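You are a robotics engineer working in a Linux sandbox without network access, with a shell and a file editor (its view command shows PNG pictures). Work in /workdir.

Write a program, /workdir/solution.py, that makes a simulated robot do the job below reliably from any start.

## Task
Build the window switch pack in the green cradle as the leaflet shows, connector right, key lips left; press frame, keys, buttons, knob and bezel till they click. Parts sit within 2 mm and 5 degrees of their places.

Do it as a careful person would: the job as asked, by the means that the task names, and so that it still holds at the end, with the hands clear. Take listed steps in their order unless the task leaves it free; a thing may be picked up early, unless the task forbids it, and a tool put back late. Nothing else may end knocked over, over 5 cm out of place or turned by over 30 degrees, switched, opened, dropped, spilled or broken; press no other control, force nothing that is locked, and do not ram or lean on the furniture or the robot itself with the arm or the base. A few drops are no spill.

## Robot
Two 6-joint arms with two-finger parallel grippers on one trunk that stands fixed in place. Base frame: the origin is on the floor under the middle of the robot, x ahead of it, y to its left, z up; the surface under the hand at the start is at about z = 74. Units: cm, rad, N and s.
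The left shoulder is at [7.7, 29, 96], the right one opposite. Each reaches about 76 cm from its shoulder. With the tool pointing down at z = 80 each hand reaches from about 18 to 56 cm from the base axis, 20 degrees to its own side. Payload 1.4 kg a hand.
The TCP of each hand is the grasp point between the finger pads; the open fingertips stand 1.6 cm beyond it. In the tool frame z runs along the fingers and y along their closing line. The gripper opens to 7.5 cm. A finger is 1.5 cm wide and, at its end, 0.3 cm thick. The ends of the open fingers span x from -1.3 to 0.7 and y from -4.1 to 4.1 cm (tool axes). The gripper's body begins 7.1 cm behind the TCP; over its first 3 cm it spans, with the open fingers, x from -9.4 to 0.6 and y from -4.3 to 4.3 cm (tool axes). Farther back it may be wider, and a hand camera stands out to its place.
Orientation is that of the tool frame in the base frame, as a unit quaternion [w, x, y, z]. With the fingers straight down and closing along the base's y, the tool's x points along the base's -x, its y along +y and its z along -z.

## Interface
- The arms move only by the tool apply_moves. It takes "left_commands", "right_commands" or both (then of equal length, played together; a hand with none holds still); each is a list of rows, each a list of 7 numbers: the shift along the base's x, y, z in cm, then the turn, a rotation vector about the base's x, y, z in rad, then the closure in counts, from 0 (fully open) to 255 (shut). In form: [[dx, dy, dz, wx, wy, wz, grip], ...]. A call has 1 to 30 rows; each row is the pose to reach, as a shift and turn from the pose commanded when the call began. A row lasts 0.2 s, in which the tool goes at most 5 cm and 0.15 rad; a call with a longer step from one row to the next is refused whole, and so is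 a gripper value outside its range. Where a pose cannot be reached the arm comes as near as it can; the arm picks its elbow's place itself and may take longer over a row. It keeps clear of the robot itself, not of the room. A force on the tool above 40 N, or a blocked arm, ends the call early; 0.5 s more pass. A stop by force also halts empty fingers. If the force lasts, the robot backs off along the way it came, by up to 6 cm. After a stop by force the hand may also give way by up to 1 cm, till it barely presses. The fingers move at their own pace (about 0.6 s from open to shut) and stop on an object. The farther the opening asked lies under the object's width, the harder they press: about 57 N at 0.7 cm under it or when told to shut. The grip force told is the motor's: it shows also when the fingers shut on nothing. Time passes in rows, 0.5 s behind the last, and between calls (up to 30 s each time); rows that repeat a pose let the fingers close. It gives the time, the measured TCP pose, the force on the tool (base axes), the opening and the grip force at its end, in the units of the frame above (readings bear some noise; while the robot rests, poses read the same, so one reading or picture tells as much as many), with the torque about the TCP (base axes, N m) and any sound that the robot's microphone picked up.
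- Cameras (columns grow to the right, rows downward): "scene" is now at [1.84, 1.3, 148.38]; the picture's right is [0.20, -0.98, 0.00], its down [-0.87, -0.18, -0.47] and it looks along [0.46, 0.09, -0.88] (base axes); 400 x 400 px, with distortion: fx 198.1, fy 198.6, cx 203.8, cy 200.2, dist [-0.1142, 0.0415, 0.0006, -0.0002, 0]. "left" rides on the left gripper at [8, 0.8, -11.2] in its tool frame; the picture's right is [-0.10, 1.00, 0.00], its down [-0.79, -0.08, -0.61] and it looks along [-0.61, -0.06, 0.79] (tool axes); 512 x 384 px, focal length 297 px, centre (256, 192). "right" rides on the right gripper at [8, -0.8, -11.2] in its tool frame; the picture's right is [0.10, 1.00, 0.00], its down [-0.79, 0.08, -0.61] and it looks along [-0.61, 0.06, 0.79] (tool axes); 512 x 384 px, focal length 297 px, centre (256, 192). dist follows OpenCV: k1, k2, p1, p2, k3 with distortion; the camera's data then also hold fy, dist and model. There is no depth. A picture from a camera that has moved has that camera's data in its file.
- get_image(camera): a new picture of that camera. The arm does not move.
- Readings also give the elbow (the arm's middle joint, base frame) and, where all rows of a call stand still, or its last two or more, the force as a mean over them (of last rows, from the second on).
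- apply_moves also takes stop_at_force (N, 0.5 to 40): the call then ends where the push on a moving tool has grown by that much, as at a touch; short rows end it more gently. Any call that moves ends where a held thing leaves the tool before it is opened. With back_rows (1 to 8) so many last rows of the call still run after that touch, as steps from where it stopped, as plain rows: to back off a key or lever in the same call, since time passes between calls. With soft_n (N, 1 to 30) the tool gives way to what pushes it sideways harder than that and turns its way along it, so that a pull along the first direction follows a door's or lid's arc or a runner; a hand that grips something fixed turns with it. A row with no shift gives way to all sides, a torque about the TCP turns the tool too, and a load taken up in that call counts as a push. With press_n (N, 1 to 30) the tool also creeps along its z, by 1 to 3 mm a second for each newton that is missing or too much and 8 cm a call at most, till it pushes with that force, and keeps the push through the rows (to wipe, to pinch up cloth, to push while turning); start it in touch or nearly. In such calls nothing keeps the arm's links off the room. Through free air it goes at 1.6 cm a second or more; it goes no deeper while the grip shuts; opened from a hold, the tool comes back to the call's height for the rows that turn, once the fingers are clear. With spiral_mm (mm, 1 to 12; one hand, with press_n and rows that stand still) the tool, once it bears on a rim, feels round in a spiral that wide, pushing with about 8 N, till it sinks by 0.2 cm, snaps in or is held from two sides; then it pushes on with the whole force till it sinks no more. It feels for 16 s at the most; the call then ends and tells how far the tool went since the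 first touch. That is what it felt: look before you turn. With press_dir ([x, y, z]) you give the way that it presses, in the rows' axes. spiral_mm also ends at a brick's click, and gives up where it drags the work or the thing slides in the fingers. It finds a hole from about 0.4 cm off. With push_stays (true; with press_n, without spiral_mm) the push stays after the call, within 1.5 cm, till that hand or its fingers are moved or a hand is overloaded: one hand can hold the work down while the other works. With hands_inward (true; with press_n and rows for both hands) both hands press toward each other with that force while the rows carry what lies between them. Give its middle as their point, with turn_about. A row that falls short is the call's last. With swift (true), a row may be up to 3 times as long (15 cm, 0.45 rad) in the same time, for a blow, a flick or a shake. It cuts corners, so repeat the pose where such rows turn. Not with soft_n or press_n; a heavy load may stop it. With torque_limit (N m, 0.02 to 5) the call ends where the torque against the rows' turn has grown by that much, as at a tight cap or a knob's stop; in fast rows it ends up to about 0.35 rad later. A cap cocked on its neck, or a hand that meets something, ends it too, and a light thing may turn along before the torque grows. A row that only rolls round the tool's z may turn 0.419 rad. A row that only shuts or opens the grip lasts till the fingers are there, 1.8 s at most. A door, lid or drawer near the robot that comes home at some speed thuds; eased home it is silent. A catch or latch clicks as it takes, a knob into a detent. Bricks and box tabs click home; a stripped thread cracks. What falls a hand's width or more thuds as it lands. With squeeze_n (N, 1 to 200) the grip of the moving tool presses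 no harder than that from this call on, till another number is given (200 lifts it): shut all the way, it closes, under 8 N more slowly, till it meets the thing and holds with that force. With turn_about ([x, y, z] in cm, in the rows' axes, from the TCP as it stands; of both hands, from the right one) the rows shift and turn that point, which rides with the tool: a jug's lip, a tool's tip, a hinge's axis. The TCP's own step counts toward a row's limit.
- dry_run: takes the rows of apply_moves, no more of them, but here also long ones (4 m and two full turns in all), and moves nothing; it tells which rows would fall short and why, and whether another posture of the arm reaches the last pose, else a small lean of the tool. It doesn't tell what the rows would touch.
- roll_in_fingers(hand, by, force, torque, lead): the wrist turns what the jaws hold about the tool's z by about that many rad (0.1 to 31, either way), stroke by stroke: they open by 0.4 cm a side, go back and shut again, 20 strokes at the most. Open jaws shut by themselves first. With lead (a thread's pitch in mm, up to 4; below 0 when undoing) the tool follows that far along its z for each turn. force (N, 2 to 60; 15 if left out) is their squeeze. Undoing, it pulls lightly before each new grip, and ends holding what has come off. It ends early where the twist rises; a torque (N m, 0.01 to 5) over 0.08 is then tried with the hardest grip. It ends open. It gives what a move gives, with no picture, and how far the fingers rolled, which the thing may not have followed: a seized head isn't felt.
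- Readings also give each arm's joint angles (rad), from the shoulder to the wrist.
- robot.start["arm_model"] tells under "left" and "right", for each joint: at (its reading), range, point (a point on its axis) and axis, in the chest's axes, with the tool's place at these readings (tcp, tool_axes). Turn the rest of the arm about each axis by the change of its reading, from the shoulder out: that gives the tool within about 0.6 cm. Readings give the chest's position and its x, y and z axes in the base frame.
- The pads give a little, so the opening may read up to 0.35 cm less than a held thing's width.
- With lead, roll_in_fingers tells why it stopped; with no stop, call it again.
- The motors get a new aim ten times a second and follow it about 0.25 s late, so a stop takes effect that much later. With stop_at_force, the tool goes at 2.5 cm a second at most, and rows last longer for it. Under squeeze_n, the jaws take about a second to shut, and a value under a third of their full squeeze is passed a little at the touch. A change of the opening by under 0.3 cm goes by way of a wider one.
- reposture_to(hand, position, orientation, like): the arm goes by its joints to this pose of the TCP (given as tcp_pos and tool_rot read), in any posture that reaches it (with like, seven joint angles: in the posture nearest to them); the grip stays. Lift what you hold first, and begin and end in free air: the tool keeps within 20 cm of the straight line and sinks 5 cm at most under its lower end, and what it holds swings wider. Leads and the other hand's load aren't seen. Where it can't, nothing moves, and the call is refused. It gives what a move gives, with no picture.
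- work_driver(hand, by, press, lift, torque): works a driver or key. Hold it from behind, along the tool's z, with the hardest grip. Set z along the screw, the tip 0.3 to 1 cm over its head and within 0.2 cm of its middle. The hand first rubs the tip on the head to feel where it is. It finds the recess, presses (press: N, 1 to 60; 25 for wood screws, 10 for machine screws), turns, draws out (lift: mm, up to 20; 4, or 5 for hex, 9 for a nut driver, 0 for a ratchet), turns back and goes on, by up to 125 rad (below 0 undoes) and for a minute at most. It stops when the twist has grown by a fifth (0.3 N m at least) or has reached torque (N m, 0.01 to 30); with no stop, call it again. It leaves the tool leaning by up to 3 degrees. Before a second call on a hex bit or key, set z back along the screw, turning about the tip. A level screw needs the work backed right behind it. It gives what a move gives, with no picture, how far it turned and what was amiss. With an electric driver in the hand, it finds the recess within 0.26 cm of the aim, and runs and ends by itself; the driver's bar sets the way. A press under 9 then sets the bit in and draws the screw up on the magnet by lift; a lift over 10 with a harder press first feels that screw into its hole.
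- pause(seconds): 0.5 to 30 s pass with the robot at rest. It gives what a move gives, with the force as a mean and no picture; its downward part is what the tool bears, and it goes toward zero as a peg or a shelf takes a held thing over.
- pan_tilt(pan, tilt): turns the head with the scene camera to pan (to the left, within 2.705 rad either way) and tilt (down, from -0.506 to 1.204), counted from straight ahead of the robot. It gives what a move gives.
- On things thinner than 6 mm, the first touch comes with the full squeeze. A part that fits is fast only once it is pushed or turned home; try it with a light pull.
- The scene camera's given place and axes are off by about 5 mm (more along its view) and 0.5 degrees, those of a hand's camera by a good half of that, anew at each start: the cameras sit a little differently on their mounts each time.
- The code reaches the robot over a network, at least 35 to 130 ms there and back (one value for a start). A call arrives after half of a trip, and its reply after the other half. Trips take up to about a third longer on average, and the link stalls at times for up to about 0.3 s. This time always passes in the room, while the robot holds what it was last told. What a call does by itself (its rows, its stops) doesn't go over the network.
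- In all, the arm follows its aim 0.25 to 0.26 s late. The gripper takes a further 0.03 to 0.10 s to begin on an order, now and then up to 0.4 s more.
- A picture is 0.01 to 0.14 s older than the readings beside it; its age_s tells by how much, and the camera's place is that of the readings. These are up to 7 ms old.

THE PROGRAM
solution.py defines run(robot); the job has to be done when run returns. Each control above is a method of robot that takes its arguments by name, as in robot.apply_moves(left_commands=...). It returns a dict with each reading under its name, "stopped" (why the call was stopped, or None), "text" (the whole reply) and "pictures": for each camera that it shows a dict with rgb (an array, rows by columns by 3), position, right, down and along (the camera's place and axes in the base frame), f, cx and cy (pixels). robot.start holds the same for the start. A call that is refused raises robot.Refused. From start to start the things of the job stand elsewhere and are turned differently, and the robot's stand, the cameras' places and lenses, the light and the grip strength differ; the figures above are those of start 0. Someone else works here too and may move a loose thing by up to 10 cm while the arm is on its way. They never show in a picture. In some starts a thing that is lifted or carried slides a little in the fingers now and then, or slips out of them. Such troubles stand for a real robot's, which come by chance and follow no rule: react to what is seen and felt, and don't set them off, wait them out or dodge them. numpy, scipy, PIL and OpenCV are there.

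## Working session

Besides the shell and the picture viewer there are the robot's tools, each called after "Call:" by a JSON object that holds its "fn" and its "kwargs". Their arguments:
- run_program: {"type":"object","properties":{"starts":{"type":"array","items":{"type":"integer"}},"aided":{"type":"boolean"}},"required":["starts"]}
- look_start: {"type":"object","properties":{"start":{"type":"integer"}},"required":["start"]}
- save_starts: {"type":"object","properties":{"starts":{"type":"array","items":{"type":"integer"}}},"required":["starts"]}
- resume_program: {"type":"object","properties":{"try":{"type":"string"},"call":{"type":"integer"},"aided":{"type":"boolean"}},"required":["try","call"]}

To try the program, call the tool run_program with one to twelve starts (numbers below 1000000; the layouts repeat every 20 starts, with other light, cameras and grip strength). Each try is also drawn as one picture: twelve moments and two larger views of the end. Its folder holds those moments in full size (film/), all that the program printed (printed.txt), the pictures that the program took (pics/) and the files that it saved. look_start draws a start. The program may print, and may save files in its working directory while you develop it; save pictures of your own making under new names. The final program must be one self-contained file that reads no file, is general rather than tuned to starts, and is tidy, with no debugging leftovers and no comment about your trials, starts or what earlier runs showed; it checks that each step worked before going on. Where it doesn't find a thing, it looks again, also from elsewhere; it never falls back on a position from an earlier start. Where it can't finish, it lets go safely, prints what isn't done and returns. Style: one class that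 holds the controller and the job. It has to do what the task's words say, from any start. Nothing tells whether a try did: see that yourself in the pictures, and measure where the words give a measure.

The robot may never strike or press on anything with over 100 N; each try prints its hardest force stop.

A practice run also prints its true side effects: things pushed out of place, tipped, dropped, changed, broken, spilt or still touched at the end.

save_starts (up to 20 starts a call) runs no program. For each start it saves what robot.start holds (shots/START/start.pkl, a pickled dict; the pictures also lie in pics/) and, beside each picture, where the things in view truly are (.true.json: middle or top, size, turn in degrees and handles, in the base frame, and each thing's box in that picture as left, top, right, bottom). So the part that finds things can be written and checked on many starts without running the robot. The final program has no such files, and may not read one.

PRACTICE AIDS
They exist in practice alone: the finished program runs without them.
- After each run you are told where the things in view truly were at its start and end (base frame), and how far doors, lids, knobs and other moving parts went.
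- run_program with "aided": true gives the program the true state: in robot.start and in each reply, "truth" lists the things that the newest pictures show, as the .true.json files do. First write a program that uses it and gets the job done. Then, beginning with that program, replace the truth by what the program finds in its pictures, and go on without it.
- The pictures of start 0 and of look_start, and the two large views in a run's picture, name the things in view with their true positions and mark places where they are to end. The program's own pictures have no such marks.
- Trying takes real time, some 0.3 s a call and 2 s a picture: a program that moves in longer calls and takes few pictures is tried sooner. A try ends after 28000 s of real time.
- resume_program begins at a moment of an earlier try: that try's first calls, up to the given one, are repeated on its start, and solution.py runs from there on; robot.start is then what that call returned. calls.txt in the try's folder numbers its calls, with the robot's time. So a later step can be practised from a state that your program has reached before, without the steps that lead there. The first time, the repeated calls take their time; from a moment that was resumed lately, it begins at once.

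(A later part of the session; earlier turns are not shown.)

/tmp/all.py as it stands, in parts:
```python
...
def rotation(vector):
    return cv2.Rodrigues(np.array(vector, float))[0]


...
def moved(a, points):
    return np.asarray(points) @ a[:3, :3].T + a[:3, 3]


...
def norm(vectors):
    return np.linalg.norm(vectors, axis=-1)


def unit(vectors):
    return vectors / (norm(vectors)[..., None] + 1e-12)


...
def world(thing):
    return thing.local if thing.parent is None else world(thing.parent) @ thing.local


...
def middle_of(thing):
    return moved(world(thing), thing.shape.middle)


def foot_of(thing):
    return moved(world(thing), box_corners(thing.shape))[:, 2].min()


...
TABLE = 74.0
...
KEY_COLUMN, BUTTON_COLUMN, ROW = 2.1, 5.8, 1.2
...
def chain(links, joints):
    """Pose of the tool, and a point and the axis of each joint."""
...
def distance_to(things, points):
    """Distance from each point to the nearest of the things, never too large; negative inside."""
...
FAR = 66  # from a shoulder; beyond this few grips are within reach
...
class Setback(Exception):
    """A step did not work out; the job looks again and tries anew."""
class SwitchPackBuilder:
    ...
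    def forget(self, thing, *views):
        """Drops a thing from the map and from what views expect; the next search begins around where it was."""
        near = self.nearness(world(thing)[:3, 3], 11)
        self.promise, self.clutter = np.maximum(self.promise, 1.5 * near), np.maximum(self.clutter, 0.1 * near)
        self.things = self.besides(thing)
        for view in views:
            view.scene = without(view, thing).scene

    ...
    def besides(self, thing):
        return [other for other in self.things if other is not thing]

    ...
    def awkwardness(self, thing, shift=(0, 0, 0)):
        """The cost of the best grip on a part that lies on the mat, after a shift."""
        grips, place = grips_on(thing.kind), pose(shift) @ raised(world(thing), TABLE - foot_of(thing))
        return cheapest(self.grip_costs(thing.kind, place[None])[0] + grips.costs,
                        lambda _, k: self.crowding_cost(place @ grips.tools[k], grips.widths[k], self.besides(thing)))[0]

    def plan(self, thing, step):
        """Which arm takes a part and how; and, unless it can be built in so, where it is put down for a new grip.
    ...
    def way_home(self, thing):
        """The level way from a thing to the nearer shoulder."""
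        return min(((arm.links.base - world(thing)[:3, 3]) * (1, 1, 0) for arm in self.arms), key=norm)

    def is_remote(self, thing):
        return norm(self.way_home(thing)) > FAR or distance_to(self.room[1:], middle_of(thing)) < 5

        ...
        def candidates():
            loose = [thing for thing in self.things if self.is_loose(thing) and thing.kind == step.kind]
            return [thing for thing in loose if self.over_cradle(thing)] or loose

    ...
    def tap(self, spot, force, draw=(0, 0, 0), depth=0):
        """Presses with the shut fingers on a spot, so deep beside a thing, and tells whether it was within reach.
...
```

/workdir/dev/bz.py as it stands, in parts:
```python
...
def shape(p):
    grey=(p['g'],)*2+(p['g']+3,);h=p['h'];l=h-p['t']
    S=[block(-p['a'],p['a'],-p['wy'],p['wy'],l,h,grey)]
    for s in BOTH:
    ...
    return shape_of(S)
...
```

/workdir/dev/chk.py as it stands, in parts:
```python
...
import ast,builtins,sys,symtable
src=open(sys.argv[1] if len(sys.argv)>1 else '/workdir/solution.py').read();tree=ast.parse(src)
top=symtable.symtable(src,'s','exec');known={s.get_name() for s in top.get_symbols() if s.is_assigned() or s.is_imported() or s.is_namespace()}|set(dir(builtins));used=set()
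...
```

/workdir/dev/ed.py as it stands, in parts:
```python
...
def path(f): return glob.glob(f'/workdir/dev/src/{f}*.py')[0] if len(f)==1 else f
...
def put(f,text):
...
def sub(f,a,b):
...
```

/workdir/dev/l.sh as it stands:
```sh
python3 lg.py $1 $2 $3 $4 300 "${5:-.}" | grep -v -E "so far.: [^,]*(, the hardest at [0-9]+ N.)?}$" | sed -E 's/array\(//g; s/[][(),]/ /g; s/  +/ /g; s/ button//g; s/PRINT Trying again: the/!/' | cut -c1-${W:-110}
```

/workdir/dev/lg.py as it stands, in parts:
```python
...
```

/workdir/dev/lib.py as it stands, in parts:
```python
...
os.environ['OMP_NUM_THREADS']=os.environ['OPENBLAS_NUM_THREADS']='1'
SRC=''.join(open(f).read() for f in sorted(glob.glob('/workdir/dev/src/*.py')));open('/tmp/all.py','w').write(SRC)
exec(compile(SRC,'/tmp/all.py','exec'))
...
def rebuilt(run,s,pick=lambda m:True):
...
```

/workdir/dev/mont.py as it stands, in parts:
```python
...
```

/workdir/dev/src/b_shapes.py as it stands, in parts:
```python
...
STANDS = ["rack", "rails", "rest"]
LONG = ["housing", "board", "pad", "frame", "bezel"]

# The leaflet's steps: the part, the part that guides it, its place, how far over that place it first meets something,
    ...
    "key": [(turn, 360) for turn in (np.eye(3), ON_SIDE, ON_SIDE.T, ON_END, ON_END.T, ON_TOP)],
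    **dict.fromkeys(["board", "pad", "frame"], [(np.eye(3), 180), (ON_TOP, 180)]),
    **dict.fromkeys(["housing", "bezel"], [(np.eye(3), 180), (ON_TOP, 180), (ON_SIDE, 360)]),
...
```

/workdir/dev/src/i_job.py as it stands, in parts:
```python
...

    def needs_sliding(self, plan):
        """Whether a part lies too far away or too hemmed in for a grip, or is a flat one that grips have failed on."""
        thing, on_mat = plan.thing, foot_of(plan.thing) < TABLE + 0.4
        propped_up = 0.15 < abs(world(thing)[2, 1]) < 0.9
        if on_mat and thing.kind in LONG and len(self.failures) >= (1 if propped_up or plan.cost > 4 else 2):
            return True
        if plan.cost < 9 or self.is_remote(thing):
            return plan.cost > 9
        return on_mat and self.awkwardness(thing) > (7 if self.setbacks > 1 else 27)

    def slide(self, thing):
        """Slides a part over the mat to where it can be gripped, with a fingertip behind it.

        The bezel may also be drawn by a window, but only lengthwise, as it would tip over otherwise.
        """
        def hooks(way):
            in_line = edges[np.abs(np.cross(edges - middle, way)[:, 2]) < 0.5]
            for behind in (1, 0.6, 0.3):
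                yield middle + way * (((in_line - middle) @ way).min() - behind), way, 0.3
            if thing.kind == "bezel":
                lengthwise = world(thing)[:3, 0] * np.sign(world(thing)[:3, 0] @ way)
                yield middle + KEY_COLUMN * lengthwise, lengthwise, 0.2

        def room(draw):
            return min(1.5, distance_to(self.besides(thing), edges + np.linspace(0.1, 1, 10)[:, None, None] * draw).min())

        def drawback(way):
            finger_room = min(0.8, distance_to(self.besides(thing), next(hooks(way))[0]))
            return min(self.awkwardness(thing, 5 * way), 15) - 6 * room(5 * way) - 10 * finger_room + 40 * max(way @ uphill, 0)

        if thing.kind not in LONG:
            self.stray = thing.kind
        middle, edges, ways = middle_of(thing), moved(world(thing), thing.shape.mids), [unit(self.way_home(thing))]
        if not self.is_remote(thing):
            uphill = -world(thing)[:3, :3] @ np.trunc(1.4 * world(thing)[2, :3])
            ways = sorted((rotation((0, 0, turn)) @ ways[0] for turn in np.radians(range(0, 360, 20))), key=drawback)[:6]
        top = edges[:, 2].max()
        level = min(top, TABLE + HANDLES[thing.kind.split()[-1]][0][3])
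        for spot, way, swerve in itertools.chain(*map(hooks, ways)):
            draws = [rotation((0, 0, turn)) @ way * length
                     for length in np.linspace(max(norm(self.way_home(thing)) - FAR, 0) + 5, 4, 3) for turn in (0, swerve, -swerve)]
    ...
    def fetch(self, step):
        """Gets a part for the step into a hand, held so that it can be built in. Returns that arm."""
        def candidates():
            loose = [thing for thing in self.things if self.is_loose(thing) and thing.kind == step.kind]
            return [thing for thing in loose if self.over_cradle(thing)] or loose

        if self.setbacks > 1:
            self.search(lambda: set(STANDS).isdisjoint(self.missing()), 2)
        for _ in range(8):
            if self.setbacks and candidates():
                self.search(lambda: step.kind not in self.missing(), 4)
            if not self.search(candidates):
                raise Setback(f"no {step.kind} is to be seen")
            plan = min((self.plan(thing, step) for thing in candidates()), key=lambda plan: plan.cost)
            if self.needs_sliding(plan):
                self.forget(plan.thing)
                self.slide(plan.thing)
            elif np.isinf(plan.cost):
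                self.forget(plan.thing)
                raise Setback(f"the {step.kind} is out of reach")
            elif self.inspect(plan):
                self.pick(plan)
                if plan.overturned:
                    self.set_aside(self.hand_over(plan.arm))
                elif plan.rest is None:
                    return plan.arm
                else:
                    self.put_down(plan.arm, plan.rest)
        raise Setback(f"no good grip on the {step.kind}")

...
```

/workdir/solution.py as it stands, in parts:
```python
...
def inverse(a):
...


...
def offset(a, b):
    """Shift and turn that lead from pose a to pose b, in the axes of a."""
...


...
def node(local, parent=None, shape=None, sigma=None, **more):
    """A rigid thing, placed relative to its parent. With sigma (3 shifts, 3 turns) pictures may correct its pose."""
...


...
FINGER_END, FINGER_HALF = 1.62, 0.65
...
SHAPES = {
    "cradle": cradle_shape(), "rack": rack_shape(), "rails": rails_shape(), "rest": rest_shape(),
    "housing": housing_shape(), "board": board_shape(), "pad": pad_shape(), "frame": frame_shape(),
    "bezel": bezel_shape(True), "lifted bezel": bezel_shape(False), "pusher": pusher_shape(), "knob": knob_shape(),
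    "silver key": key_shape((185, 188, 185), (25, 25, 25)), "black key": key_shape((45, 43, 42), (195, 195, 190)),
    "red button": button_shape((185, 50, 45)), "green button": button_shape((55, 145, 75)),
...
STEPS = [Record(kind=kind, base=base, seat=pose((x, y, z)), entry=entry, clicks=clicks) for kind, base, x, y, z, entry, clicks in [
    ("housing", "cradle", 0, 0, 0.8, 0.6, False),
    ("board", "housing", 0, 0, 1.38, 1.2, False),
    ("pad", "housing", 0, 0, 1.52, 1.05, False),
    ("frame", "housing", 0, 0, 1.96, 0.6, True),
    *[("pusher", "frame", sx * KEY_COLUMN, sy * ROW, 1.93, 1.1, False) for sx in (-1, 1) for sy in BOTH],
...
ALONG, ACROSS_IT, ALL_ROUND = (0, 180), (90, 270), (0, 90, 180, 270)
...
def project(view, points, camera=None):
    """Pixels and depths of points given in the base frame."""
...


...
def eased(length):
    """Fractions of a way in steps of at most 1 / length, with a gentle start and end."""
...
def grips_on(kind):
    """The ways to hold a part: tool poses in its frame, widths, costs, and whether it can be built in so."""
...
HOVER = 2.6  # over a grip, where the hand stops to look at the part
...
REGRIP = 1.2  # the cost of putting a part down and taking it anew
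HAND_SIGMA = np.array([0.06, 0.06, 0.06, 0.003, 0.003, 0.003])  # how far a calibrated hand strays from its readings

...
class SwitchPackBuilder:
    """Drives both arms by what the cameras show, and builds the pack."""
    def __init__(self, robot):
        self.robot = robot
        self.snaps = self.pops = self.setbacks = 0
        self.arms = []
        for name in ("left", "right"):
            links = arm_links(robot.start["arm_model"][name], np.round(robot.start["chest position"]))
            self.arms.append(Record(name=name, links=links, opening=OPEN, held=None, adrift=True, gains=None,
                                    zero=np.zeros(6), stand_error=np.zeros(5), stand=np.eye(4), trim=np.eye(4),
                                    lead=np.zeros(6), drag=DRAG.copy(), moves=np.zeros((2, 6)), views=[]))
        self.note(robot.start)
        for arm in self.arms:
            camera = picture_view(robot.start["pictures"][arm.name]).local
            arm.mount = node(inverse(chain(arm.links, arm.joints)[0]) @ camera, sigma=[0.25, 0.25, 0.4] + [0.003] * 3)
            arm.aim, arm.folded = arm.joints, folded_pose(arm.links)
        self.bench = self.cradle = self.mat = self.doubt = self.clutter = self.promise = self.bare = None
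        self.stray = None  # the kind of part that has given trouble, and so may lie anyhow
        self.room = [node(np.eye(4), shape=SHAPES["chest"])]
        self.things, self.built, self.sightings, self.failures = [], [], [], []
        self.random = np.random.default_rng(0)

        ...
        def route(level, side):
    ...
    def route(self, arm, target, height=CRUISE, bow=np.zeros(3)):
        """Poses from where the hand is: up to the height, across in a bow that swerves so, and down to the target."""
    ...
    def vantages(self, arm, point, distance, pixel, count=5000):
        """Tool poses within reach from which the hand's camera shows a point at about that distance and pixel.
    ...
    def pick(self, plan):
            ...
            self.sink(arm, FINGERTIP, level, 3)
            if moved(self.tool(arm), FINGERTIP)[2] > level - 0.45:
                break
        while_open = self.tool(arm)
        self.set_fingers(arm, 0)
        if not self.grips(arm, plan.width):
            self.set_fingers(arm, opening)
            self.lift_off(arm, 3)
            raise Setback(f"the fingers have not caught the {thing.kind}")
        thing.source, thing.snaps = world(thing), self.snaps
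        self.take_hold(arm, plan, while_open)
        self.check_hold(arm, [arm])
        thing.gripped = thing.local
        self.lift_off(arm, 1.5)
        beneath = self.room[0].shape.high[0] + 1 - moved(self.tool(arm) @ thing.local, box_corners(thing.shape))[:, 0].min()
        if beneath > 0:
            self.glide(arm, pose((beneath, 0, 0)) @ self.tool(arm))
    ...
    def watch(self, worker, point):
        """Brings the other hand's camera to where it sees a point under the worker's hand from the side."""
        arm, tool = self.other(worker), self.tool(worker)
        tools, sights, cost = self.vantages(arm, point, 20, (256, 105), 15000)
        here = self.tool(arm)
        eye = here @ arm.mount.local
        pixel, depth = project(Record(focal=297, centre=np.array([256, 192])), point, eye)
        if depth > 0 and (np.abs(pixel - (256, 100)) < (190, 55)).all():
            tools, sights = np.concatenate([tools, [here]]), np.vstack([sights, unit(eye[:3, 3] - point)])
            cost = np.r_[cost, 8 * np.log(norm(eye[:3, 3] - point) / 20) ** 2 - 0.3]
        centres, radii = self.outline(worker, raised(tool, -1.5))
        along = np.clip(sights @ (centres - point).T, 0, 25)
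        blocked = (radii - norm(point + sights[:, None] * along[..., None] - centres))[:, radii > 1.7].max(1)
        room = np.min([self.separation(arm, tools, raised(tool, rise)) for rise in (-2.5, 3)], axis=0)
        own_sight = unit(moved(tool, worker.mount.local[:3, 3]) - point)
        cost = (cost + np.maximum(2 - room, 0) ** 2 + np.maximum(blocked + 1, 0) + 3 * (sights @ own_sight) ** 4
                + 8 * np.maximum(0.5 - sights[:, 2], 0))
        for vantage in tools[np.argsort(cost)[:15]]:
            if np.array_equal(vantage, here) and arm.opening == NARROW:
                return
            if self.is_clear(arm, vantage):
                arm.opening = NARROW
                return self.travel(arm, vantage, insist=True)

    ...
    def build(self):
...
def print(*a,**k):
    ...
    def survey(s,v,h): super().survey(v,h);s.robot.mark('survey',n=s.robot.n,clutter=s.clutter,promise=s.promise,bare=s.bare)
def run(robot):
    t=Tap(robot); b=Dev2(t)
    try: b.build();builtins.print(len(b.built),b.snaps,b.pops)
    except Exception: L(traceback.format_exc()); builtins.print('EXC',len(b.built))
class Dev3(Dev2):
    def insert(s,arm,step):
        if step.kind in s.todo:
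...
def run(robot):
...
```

View /tmp/m.png

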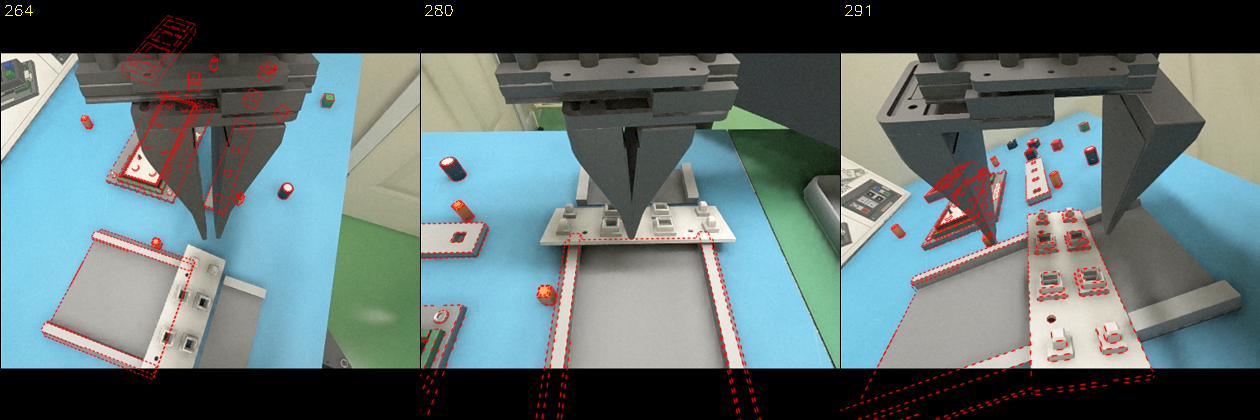

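```bash
cd /workdir/dev; python3 - <<'E'
from ed import *
put('i','''
    def needs_sliding(self, plan):
        """Whether a part lies too far away or too hemmed in for a grip."""
        if plan.cost < 9 or self.is_remote(plan.thing):
            return plan.cost > 9
        return foot_of(plan.thing) < TABLE + 0.4 and self.awkwardness(plan.thing) > (7 if self.setbacks > 1 else 27)

    def eludes(self, thing):
        """Whether grips keep failing on a flat part on the mat; once is enough if one of its long edges is propped up."""
        propped_up = 0.15 < abs(world(thing)[2, 1]) < 0.9
        return thing.kind in LONG and foot_of(thing) < TABLE + 0.4 and len(self.failures) >= (1 if propped_up else 3)

    def slide(self, thing):
        """Slides a part over the mat to where it can be gripped, with a fingertip behind it.

        The bezel may also be drawn by a window, but only lengthwise, as it would tip over otherwise.
        """
        def hooks(way):
            in_line = edges[np.abs(np.cross(edges - middle, way)[:, 2]) < 0.5]
            for behind in (1, 0.6, 0.3):
                yield middle + way * (((in_line - middle) @ way).min() - behind), way, 0.3
            if thing.kind == "bezel":
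                lengthwise = world(thing)[:3, 0] * np.sign(world(thing)[:3, 0] @ way)
                yield middle + KEY_COLUMN * lengthwise, lengthwise, 0.2

        def room(draw):
            distances = distance_to(self.besides(thing), edges + np.linspace(0.1, 1, 10)[:, None, None] * draw).min(1)
            return min(1.5, distances.min()) - 2 * (distances < 0.05).mean()

        def drawback(way):
            finger_room = min(0.8, distance_to(self.besides(thing), next(hooks(way))[0]))
            climb = -way @ world(thing)[:3, :3] @ np.trunc(1.4 * world(thing)[2, :3])
            return min(self.awkwardness(thing, 5 * way), 15) - 6 * room(5 * way) - 10 * finger_room + 40 * max(climb, 0)

        if thing.kind not in LONG:
            self.stray = thing.kind
        middle, edges, ways = middle_of(thing), moved(world(thing), thing.shape.mids), [unit(self.way_home(thing))]
        if not self.is_remote(thing):
            ways = sorted((rotation((0, 0, turn)) @ ways[0] for turn in np.radians(range(0, 360, 20))), key=drawback)[:6]
        top = edges[:, 2].max()
        level, force = (max(world(thing)[2, 3] - 0.2, TABLE + 0.1), 0) if thing.kind in THIN else (top, 3)
        for spot, way, swerve in itertools.chain(*map(hooks, ways)):
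            draws = [rotation((0, 0, turn)) @ way * length
                     for length in np.linspace(max(norm(self.way_home(thing)) - FAR, 0) + 5, 4, 3) for turn in (0, swerve, -swerve)]
            if self.tap(np.array([*spot[:2], level]), force, max(draws, key=room), top - level):
                return
        raise Setback(f"the {thing.kind} is out of reach")
''')
sub('i','''        for _ in range(8):
            if self.setbacks and candidates():''','''        slides = 0
        for _ in range(8):
            if self.setbacks and candidates():''')
sub('i','''            if self.needs_sliding(plan):
                self.forget(plan.thing)
''','''            if (slides < 3 or np.isinf(plan.cost)) and self.needs_sliding(plan) or not slides and self.eludes(plan.thing):
                slides += 1
                self.forget(plan.thing)
''')
sub('b','''LONG = ["housing", "board", "pad", "frame", "bezel"]
''','''THIN = ["board", "pad", "frame"]
LONG = ["housing", *THIN, "bezel"]
''')
sub('b','dict.fromkeys(["board", "pad", "frame"],','dict.fromkeys(THIN,')
E
grep -n "THIN" src/*.py | cut -c1-80; W=100 sh l.sh 039 126 105 196 'plan|PRINT|TAP|press|====' | head -30;  W=100 sh l.sh 039 127 120 140 'plan|PRINT|TAP|press|====' | head
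```

```text
src/b_shapes.py:157:THIN = ["board", "pad", "frame"]
src/b_shapes.py:158:LONG = ["housing", *THIN, "bezel"]
src/b_shapes.py:210:    **dict.fromkeys(THIN, [(np.eye(3), 180), (ON_TOP, 180)])
src/i_job.py:260:        level, force = (max(world(thing)[2, 3] - 0.2, TABLE + 0
PRINT INJECT 105 board rack 39.5 5.0 75.3 -62.0 8 74.6 75.9 
PRINT Trying again: injected.
plan board@ -.1 -9.6 1.2 -17/9 s.98x232 'left' -2 5.9 True 
plan board@ -23.5 8.9 0 150/0 s1.00x213 'left' 0 2.2 False 
press 1 152 -1.2 -1.1 2.4 
TAP 156 47.25 12.54 75.66 3
press 3 161 -1.9 -2.2 1.3 
TAP 164 45.45 14.37 75.68 3
press 3 169 -2 -1.1 .7 
TAP 172 49.18 10.67 75.67 3
press 3 178 -1.3 -.7 1.4 
===== pad 181 413.3
plan pad@ -21.7 -7 1.3 -1/0 s.00x0 'left' 5 .8 False 
PRINT INJECT 196 pad rails 33.8 28.8 75.1 -45.0 25 74.0 76.2 
PRINT Trying again: injected.
plan pad@ -21 3.1 .9 -0/24 s.87x208 'left' 18 .5 False 
PRINT INJECT 120 board rack 43.4 -9.5 74.7 90.0 16 74.0 75.4 
PRINT Trying again: injected.
plan board@ 0 -12.7 .8 -180/0 s.42x190 'right' -5 8.1 False 
plan board@ -0 -12.7 .7 -180/16 s.90x223 'right' -15 3.4 False 
TAP 123 42.84 -1.38 74.16 3 -1.55 -4.76 0 1.3086752229013001
press 3 128 32.6 -16.1 -1.1 
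plan board@ 2.9 -13.7 .5 -180/14 s1.00x180 'right' -10 4.1 False 
```

```bash
cd /workdir/dev; python3 - <<'E'
from ed import *
put('i','''
    def eludes(self, thing):
        """Whether grips keep failing on a long part that touches the mat. It may lean on something."""
        return thing.kind in LONG and foot_of(thing) < TABLE + 0.4 and len(self.failures) > 1
''')
sub('i','''        level, force = (max(world(thing)[2, 3] - 0.2, TABLE + 0.1), 0) if thing.kind in THIN else (top, 3)
''','''        level = max(world(thing)[2, 3] - 0.2, TABLE + 0.1) if thing.kind in THIN else top
        force = 3 if self.is_remote(thing) or thing.kind not in THIN else 0
''')
sub('i','''        The bezel may also be drawn by a window, but only lengthwise, as it would tip over otherwise.
''','''        The bezel may also be drawn by a window, but only lengthwise, as it would tip over otherwise.
        A fingertip that bears on the mat sticks there, unless it is drawn toward the shoulder.
''')
E
cat src/*.py tap.py e13.py e17.py > ../solution.py; python3 chk.py
```

```text
unused: ['os'] ['__init__', 'build']
```

Call:
{"fn": "run_program", "kwargs": {"starts": [105,122,126,139], "aided": true}}

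```text
start 105: the program ran to its end; ended at 1233 s after 507 calls; force stops 0; side effects: none; picture: runs/040_start105/film.png
truly, at the start (base frame, cm): dark grey housing middle [58.4, -10.4, 74.9], turned -93.0 degrees; green circuit board middle [49.4, -8.9, 75.4], turned -89.0 degrees; silicone key pad middle [41.0, -7.9, 75.5], turned -92.0 degrees; orange pusher middle [35.0, -31.5, 75.0], turned 131.0 degrees; orange pusher middle [39.6, -48.3, 75.0], turned 170.0 degrees; orange pusher middle [31.6, -42.1, 75.0], turned -176.0 degrees; orange pusher middle [32.6, -18.4, 75.0], turned -22.0 degrees; white guide frame middle [33.7, -8.0, 75.7], turned -84.0 degrees; silver window key middle [50.5, -42.9, 74.9], turned 47.0 degrees; black window key middle [37.7, -52.3, 74.9], turned 149.0 degrees; red push button middle [28.4, -19.4, 74.7], turned -6.0 degrees; blue push button middle [31.8, -29.8, 74.7], turned 95.0 degrees; black mirror knob middle [36.2, -25.0, 75.0], turned -32.0 degrees; grey trim bezel middle [60.3, -35.8, 74.7], turned -85.0 degrees; grey tray middle [46.8, 17.5, 75.1], turned -90.0 degrees
truly, at the end (base frame, cm): dark grey housing middle [51.0, -30.2, 75.7], turned -90.0 degrees; silicone key pad middle [50.9, -29.4, 75.8], turned -90.0 degrees; orange pusher middle [35.0, -31.5, 75.0], turned 131.0 degrees; orange pusher middle [39.6, -48.3, 75.0], turned 170.0 degrees; orange pusher middle [31.6, -42.1, 75.0], turned -176.0 degrees; orange pusher middle [32.6, -18.4, 75.0], turned -22.0 degrees; white guide frame middle [51.0, -29.5, 76.7], turned -90.0 degrees; silver window key middle [50.5, -42.9, 74.9], turned 47.0 degrees; black window key middle [55.0, -48.9, 74.9], turned -96.0 degrees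; black window key middle [37.7, -52.3, 74.9], turned 149.0 degrees; red push button middle [28.4, -19.4, 74.7], turned -6.0 degrees; blue push button middle [31.8, -29.8, 74.7], turned 95.0 degrees; green push button middle [64.9, -15.1, 74.7], turned -131.0 degrees; black mirror knob middle [36.2, -25.0, 75.0], turned -32.0 degrees; grey trim bezel middle [60.3, -35.8, 74.7], turned -85.0 degrees; leaflet middle [78.3, -25.3, 87.3], turned -88.0 degrees
4 1

start 122: the program ran to its end; ended at 683 s after 326 calls; force stops 0; side effects: none; picture: runs/040_start122/film.png
truly, at the start (base frame, cm): dark grey housing middle [47.3, 36.5, 74.9], turned -57.0 degrees; green circuit board middle [38.3, 32.9, 75.4], turned -46.0 degrees; silicone key pad middle [31.5, 27.4, 75.5], turned -44.0 degrees; orange pusher middle [62.0, 24.9, 75.0], turned -109.0 degrees; orange pusher middle [50.0, -9.8, 75.0], turned -106.0 degrees; orange pusher middle [37.7, 18.3, 75.0], turned -86.0 degrees; orange pusher middle [47.8, 2.6, 75.0], turned -30.0 degrees; white guide frame middle [23.8, 19.1, 75.3], turned -35.0 degrees; silver window key middle [53.8, 1.5, 74.9], turned 57.0 degrees; silver window key middle [67.1, 8.3, 74.9], turned -42.0 degrees; black window key middle [58.4, 3.3, 74.9], turned -49.0 degrees; black window key middle [64.3, -1.3, 74.9], turned -29.0 degrees; red push button middle [58.9, 21.7, 74.7], turned -109.0 degrees; blue push button middle [35.3, 16.3, 74.7], turned 158.0 degrees; green push button middle [43.6, 19.9, 74.7], turned 177.0 degrees; black mirror knob middle [38.1, 6.9, 75.0], turned 44.0 degrees
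truly, at the end (base frame, cm): dark grey housing middle [53.9, 18.3, 75.7], turned -45.0 degrees; green circuit board middle [53.4, 18.8, 75.5], turned -45.0 degrees; silicone key pad middle [53.4, 18.8, 75.8], turned -45.0 degrees; orange pusher middle [62.0, 24.9, 75.0], turned -109.0 degrees; orange pusher middle [50.0, -9.8, 75.0], turned -106.0 degrees; orange pusher middle [37.7, 18.3, 75.0], turned -86.0 degrees; orange pusher middle [47.8, 2.6, 75.0], turned -30.0 degrees; white guide frame middle [53.4, 18.8, 76.7], turned -45.0 degrees; silver window key middle [53.8, 1.5, 74.9], turned 57.0 degrees; silver window key middle [67.1, 8.3, 74.9], turned -42.0 degrees; black window key middle [58.4, 3.3, 74.9], turned -49.0 degrees; black window key middle [64.3, -1.3, 74.9], turned -29.0 degrees; red push button middle [58.9, 21.7, 74.7], turned -109.0 degrees; blue push button middle [35.3, 16.3, 74.7], turned 158.0 degrees; green push button middle [43.6, 19.9, 74.7], turned 177.0 degrees; grey trim bezel middle [70.3, 16.2, 74.7], turned -51.0 degrees
truly, parts that move: door turns from 0 (shut) to 100 (open) degrees: 0 at the start, 0 to 0 on the way, 0 at the end
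4 1

start 126: the program ran to its end; ended at 653 s after 296 calls; force stops 0; side effects: none; picture: runs/040_start126/film.png
truly, at the start (base frame, cm): dark grey housing middle [47.1, 27.9, 74.9], turned -62.0 degrees; green circuit board middle [32.7, 26.9, 75.4], turned -61.0 degrees; silicone key pad middle [26.0, 22.3, 75.5], turned -46.0 degrees; orange pusher middle [56.0, -8.6, 75.0], turned -147.0 degrees; orange pusher middle [47.3, -8.9, 75.0], turned 93.0 degrees; orange pusher middle [33.0, 3.0, 75.0], turned 29.0 degrees; orange pusher middle [50.2, -10.8, 75.0], turned -85.0 degrees; white guide frame middle [44.0, 5.2, 75.6], turned 120.0 degrees; silver window key middle [57.6, 2.5, 74.9], turned -21.0 degrees; silver window key middle [59.2, 11.2, 74.9], turned -66.0 degrees; black window key middle [50.9, -5.1, 74.9], turned -52.0 degrees; black window key middle [39.9, -4.0, 74.9], turned -62.0 degrees; red push button middle [60.7, -2.3, 74.7], turned -6.0 degrees; blue push button middle [30.2, 0.9, 74.7], turned -85.0 degrees; green push button middle [30.4, 8.0, 74.7], turned 156.0 degrees; black mirror knob middle [54.8, -16.1, 75.0], turned -32.0 degrees
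truly, at the end (base frame, cm): dark grey housing middle [46.8, 11.2, 75.7], turned -45.0 degrees; green circuit board middle [46.2, 11.7, 75.5], turned -45.0 degrees; silicone key pad middle [46.3, 11.7, 75.8], turned -45.0 degrees; white guide frame middle [46.3, 11.7, 76.7], turned -45.0 degrees; silver window key middle [57.6, 2.5, 74.9], turned -21.0 degrees; silver window key middle [59.2, 11.2, 74.9], turned -66.0 degrees; black window key middle [39.9, -4.0, 74.9], turned -62.0 degrees; red push button middle [60.7, -2.3, 74.7], turned -6.0 degrees; green push button middle [30.4, 8.0, 74.7], turned 156.0 degrees; grey trim bezel middle [70.4, -7.2, 74.7], turned 48.0 degrees; leaflet middle [73.3, 26.4, 87.3], turned -47.0 degrees
truly, parts that move: door turns from 0 (shut) to 100 (open) degrees: 0 at the start, 0 to 0 on the way, 0 at the end
4 1

start 139: the program ran to its end; ended at 695 s after 322 calls; force stops 0; side effects: none; picture: runs/040_start139/film.png
truly, at the start (base frame, cm): dark grey housing middle [44.7, 30.5, 74.9], turned -45.0 degrees; green circuit board middle [34.5, 30.3, 74.1], turned -46.0 degrees; silicone key pad middle [24.6, 20.9, 75.5], turned -43.0 degrees; orange pusher middle [53.0, 18.5, 75.0], turned 51.0 degrees; orange pusher middle [47.6, -3.3, 75.0], turned 118.0 degrees; orange pusher middle [43.4, 21.5, 75.0], turned 108.0 degrees; orange pusher middle [53.7, -2.5, 75.0], turned -153.0 degrees; white guide frame middle [26.3, 6.2, 75.3], turned -47.0 degrees; silver window key middle [58.6, 3.7, 74.9], turned -38.0 degrees; black window key middle [52.4, 1.4, 74.9], turned -171.0 degrees; black window key middle [56.8, -5.8, 74.9], turned -94.0 degrees; red push button middle [63.2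, 0.1, 74.7], turned 34.0 degrees; blue push button middle [32.7, -2.1, 74.7], turned 108.0 degrees; green push button middle [46.4, -8.4, 74.7], turned -18.0 degrees; black mirror knob middle [34.2, 14.0, 75.0], turned 40.0 degrees; grey trim bezel middle [64.4, 8.4, 74.7], turned 137.0 degrees
truly, at the end (base frame, cm): dark grey housing middle [46.8, 11.1, 75.7], turned -45.0 degrees; green circuit board middle [46.3, 11.6, 75.5], turned -45.0 degrees; silicone key pad middle [46.4, 11.6, 75.8], turned -45.0 degrees; orange pusher middle [53.0, 18.5, 75.0], turned 51.0 degrees; orange pusher middle [47.6, -3.3, 75.0], turned 118.0 degrees; orange pusher middle [43.4, 21.5, 75.0], turned 108.0 degrees; orange pusher middle [53.7, -2.5, 75.0], turned -153.0 degrees; white guide frame middle [46.3, 11.6, 76.7], turned -45.0 degrees; silver window key middle [58.6, 3.7, 74.9], turned -38.0 degrees; silver window key middle [56.4, 7.3, 74.9], turned -45.0 degrees; black window key middle [52.4, 1.4, 74.9], turned -171.0 degrees; black window key middle [56.8, -5.8, 74.9], turned -94.0 degrees; red push button middle [63.2, 0.1, 74.7], turned 34.0 degrees; green push button middle [46.4, -8.4, 74.7], turned -18.0 degrees; black mirror knob middle [34.2, 14.0, 75.0], turned 40.0 degrees; grey trim bezel middle [64.4, 8.4, 74.7], turned 137.0 degrees
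truly, parts that move: door turns from 0 (shut) to 100 (open) degrees: 0 at the start, 0 to 0 on the way, 0 at the end
4 1
```

```bash
cd /workdir/dev; mkdir -p bak/r40; cp src/*.py bak/r40/; for s in 105 122 126 139; do W=110 sh l.sh 040 $s 0 999 'PRINT|TAP|Error' | grep -v injected | sed -E 's/(TAP [0-9]+).*/T/; s/fingers have not caught the/nc/; s/PRINT //; s/(INJECT [0-9]+ [a-z]+ [a-z]+).*/\1/' | tr '\n' ';'; echo; done
cat > mk.py <<'E'
import glob,re
s=''.join(open(f).read() for f in sorted(glob.glob('/workdir/dev/src/*.py')))
s=s.rstrip('\n')+'\n\n\ndef run(robot):\n    SwitchPackBuilder(robot).build()\n'
s=re.sub(r'\n{4,}','\n\n\n',s)
open('/workdir/solution.py','w').write(s)
E
python3 mk.py; python3 chk.py; cd ..; wc solution.py; awk 'length>132' solution.py | wc -l; awk '{print length}' solution.py | sort -n | tail -3; grep -n -i -E "dbg|debug|truth|open\(|print\(|trial|earlier run|start [0-9]" solution.py; sed -n 1,25p solution.py
```

```text
INJECT 81 board rails;T;! nc board.;! nc board.;T;INJECT 194 pad rails;! nc pad.;! nc pad.;T;T;! nc pad.;T;INJECT 337 frame rails;! nc frame.;! nc frame.;T;! nc frame.;T;! nc frame.;T;! nc frame.;T;
INJECT 71 board rails;! nc board.;! nc board.;T;INJECT 180 pad rails;! nc pad.;! nc pad.;T;INJECT 293 frame rails;
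INJECT 83 board rails;! nc board.;! nc board.;T;INJECT 189 pad rails;INJECT 263 frame rails;
INJECT 93 board rails;! nc board.;! nc board.;T;! nc board.;T;INJECT 199 pad rails;! nc pad.;! nc pad.;T;INJECT 289 frame rails;
unused: [] ['__init__', 'build']
  2520  17582 145005 solution.py
8
136
137
141
2472:                print(f"Looking again: {setback}.")
2497:                print(f"Trying again: {setback}.")
2509:            print("The switch pack is built.")
2511:            print(f"Giving up: {setback}. Not done: {', '.join(step.kind for step in self.steps_left())}.")
"""Builds the window switch pack in its cradle.

Lengths are in cm, angles in rad unless a name or a comment says degrees. A pose is a 4 x 4 matrix. A part's own frame
has x toward the connector, y toward the pins and z up, with the origin in the middle of its underside.
"""
import contextlib
import functools
import itertools
from types import SimpleNamespace as Record

import cv2
import numpy as np
from numpy.lib.stride_tricks import sliding_window_view
from scipy import fft, ndimage
from scipy.spatial.distance import cdist


# ---------------------------------------------------------------------------------------------------------- poses

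def rotation(vector):
    return cv2.Rodrigues(np.array(vector, float))[0]


def rotvec(matrix):
    """Rotation vector of a rotation matrix, exact for tiny angles too."""
```

```bash
cd /workdir/dev; awk 'length>132 {print FILENAME": "$0}' src/*.py; grep -n "robot.Refused" src/*.py | cut -c1-120
```

```text
src/b_shapes.py:         return [(x, side * y, FINGER_END - up) for x, y in ((FINGER_HALF, inner), (FINGER_HALF, outer), (back, outer), (back, inner))]
src/e_kin.py:         for (lie, across, level), x, facing, pitch in itertools.product(fallen[:3 if top > 1 else 1], (-5.8, -4.2, -2.5, 2.5, 4.2, 5.8),
src/e_kin.py:         for side, pitch, rise in itertools.product(sides, np.radians(np.arange(5, 360, 15)), (0, 0.3) if kind == "pusher" else (0,)):
src/f_move.py:         length = max(norm([way + 3 * bow, way - 3 * bow]).max() / 4.2, sum(norm(offset(a, b)[3:]) for a, b in zip(turns, turns[1:])) / 0.125)
src/f_move.py:         sights = unit(np.c_[pixel + stray[:, :2] * (30, 22) - (256, 192), np.full(count, 297)]) * distance * np.exp(0.18 * stray[:, 2:])
src/g_see.py:         """Notes for the cells of the mat in view whether they are bare but for known things, and whether something else lies there."""
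src/g_see.py:         return node(inverse(self.bench.local) @ place, self.bench, SHAPES[kind], sigma, kind=kind, step=None, share=0, count=0, play=0)
src/h_plan.py:         distances = np.minimum(distance_to(obstacles + self.room[1:2], points), distance_to(self.room[:1], points + (0, 0, HOVER)) - 0.8)
src/f_move.py:263:            with contextlib.suppress(*[self.robot.Refused] * insist):
src/i_job.py:501:            except (Setback, self.robot.Refused) as setback:
src/i_job.py:526:            except (Setback, self.robot.Refused) as setback:
src/i_job.py:540:        except (Setback, self.robot.Refused) as setback:
src/i_job.py:542:            with contextlib.suppress(Setback, self.robot.Refused):
src/i_job.py:545:            with contextlib.suppress(Setback, self.robot.Refused):
```

```bash
cd /workdir/dev; python3 - <<'E'
from ed import *
sub('b','''        return [(x, side * y, FINGER_END - up) for x, y in ((FINGER_HALF, inner), (FINGER_HALF, outer), (back, outer), (back, inner))]
''','''        corners = (FINGER_HALF, inner), (FINGER_HALF, outer), (back, outer), (back, inner)
        return [(x, side * y, FINGER_END - up) for x, y in corners]
''')
sub('e','''        for (lie, across, level), x, facing, pitch in itertools.product(fallen[:3 if top > 1 else 1], (-5.8, -4.2, -2.5, 2.5, 4.2, 5.8),
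                                                                        np.radians(ALONG), pitches[2::2]):
''','''        lies, places = fallen[:1] if kind in THIN else fallen, (-5.8, -4.2, -2.5, 2.5, 4.2, 5.8)
        for (lie, across, level), x, facing, pitch in itertools.product(lies, places, np.radians(ALONG), pitches[2::2]):
''')
sub('e','''        for side, pitch, rise in itertools.product(sides, np.radians(np.arange(5, 360, 15)), (0, 0.3) if kind == "pusher" else (0,)):
''','''        rises = (0, 0.3) if kind == "pusher" else (0,)
        for side, pitch, rise in itertools.product(sides, np.radians(np.arange(5, 360, 15)), rises):
''')
sub('f','''        length = max(norm([way + 3 * bow, way - 3 * bow]).max() / 4.2, sum(norm(offset(a, b)[3:]) for a, b in zip(turns, turns[1:])) / 0.125)
        across = []
        for part in eased(length):
''','''        angle = sum(norm(offset(a, b)[3:]) for a, b in itertools.pairwise(turns))
        across = []
        for part in eased(max(norm([way + 3 * bow, way - 3 * bow]).max() / 4.2, angle / 0.125)):
''')
sub('f','''        sights = unit(np.c_[pixel + stray[:, :2] * (30, 22) - (256, 192), np.full(count, 297)]) * distance * np.exp(0.18 * stray[:, 2:])
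''','''        sights = unit(np.c_[pixel + stray[:, :2] * (30, 22) - HAND_CAMERA.centre, np.full(count, HAND_CAMERA.focal)])
        sights *= distance * np.exp(0.18 * stray[:, 2:])
''')
sub('f','''HAND_SIGMA = np''','''HAND_CAMERA = Record(focal=297, centre=np.array([256, 192]))  # nominal, for planning views only
HAND_SIGMA = np''')
sub('i','project(Record(focal=297, centre=np.array([256, 192])), point, eye)','project(HAND_CAMERA, point, eye)')
sub('g','''"""Notes for the cells of the mat in view whether they are bare but for known things, and whether something else lies there."""''','''"""Notes which cells of the mat in view are bare but for known things, and where something else lies."""''')
sub('g','''        return node(inverse(self.bench.local) @ place, self.bench, SHAPES[kind], sigma, kind=kind, step=None, share=0, count=0, play=0)
''','''        return node(inverse(self.bench.local) @ place, self.bench, SHAPES[kind], sigma,
                    kind=kind, step=None, share=0, count=0, play=0)
''')
sub('h','''        distances = np.minimum(distance_to(obstacles + self.room[1:2], points), distance_to(self.room[:1], points + (0, 0, HOVER)) - 0.8)
''','''        to_chest = distance_to(self.room[:1], points + (0, 0, HOVER)) - 0.8
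        distances = np.minimum(distance_to(obstacles + self.room[1:2], points), to_chest)
''')
sub('f','''        self.snaps = self.pops''','''        self.mishaps = (Setback, robot.Refused, ValueError, IndexError)  # the last two: a fit or a plan with nothing to go on
        self.snaps = self.pops''')
sub('f','''        self.room = [node(np.eye(4), shape=SHAPES["chest"])]
''','''        self.room = [node(np.eye(4), shape=SHAPES["chest"])]  # the leaflet and the walls follow once they are seen
''')
p=path('i');s=open(p).read().replace('except (Setback, self.robot.Refused) as','except self.mishaps as').replace('suppress(Setback, self.robot.Refused)','suppress(*self.mishaps)');open(p,'w').write(s)
E
python3 mk.py; python3 chk.py; cat > t.py <<'E'
exec(open('lib.py').read())
for b,m,V in rebuilt(37,99,lambda m:m['n']==61):
    th=next(t for t in b.things if t.kind=='board');b.failures=[];b.setbacks=0
    p=b.plan(th,STEPS[0]);print(p.cost);a=b.arms[0];print(len(b.route(a,a.folded)),len(b.vantages(a,world(th)[:3,3],20,(256,85))[0]),len(grips_on('pusher').tools),len(grips_on('bezel').tools))
E
python3 t.py; cp src/*.py bak/r40/; cp ../solution.py bak/sol41.py
```

```text
unused: [] ['__init__', 'build']
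Traceback (most recent call last):
  File "/workdir/dev/t.py", line 2, in <module>
    for b,m,V in rebuilt(37,99,lambda m:m['n']==61):
                 ~~~~~~~^^^^^^^^^^^^^^^^^^^^^^^^^^^
  File "<string>", line 61, in rebuilt
  File "/tmp/all.py", line 1053, in __init__
    self.mishaps = (Setback, robot.Refused, ValueError, IndexError)  # the last two: a fit or a plan with nothing to go on
                             ^^^^^^^^^^^^^
AttributeError: type object 'R' has no attribute 'Refused'
```

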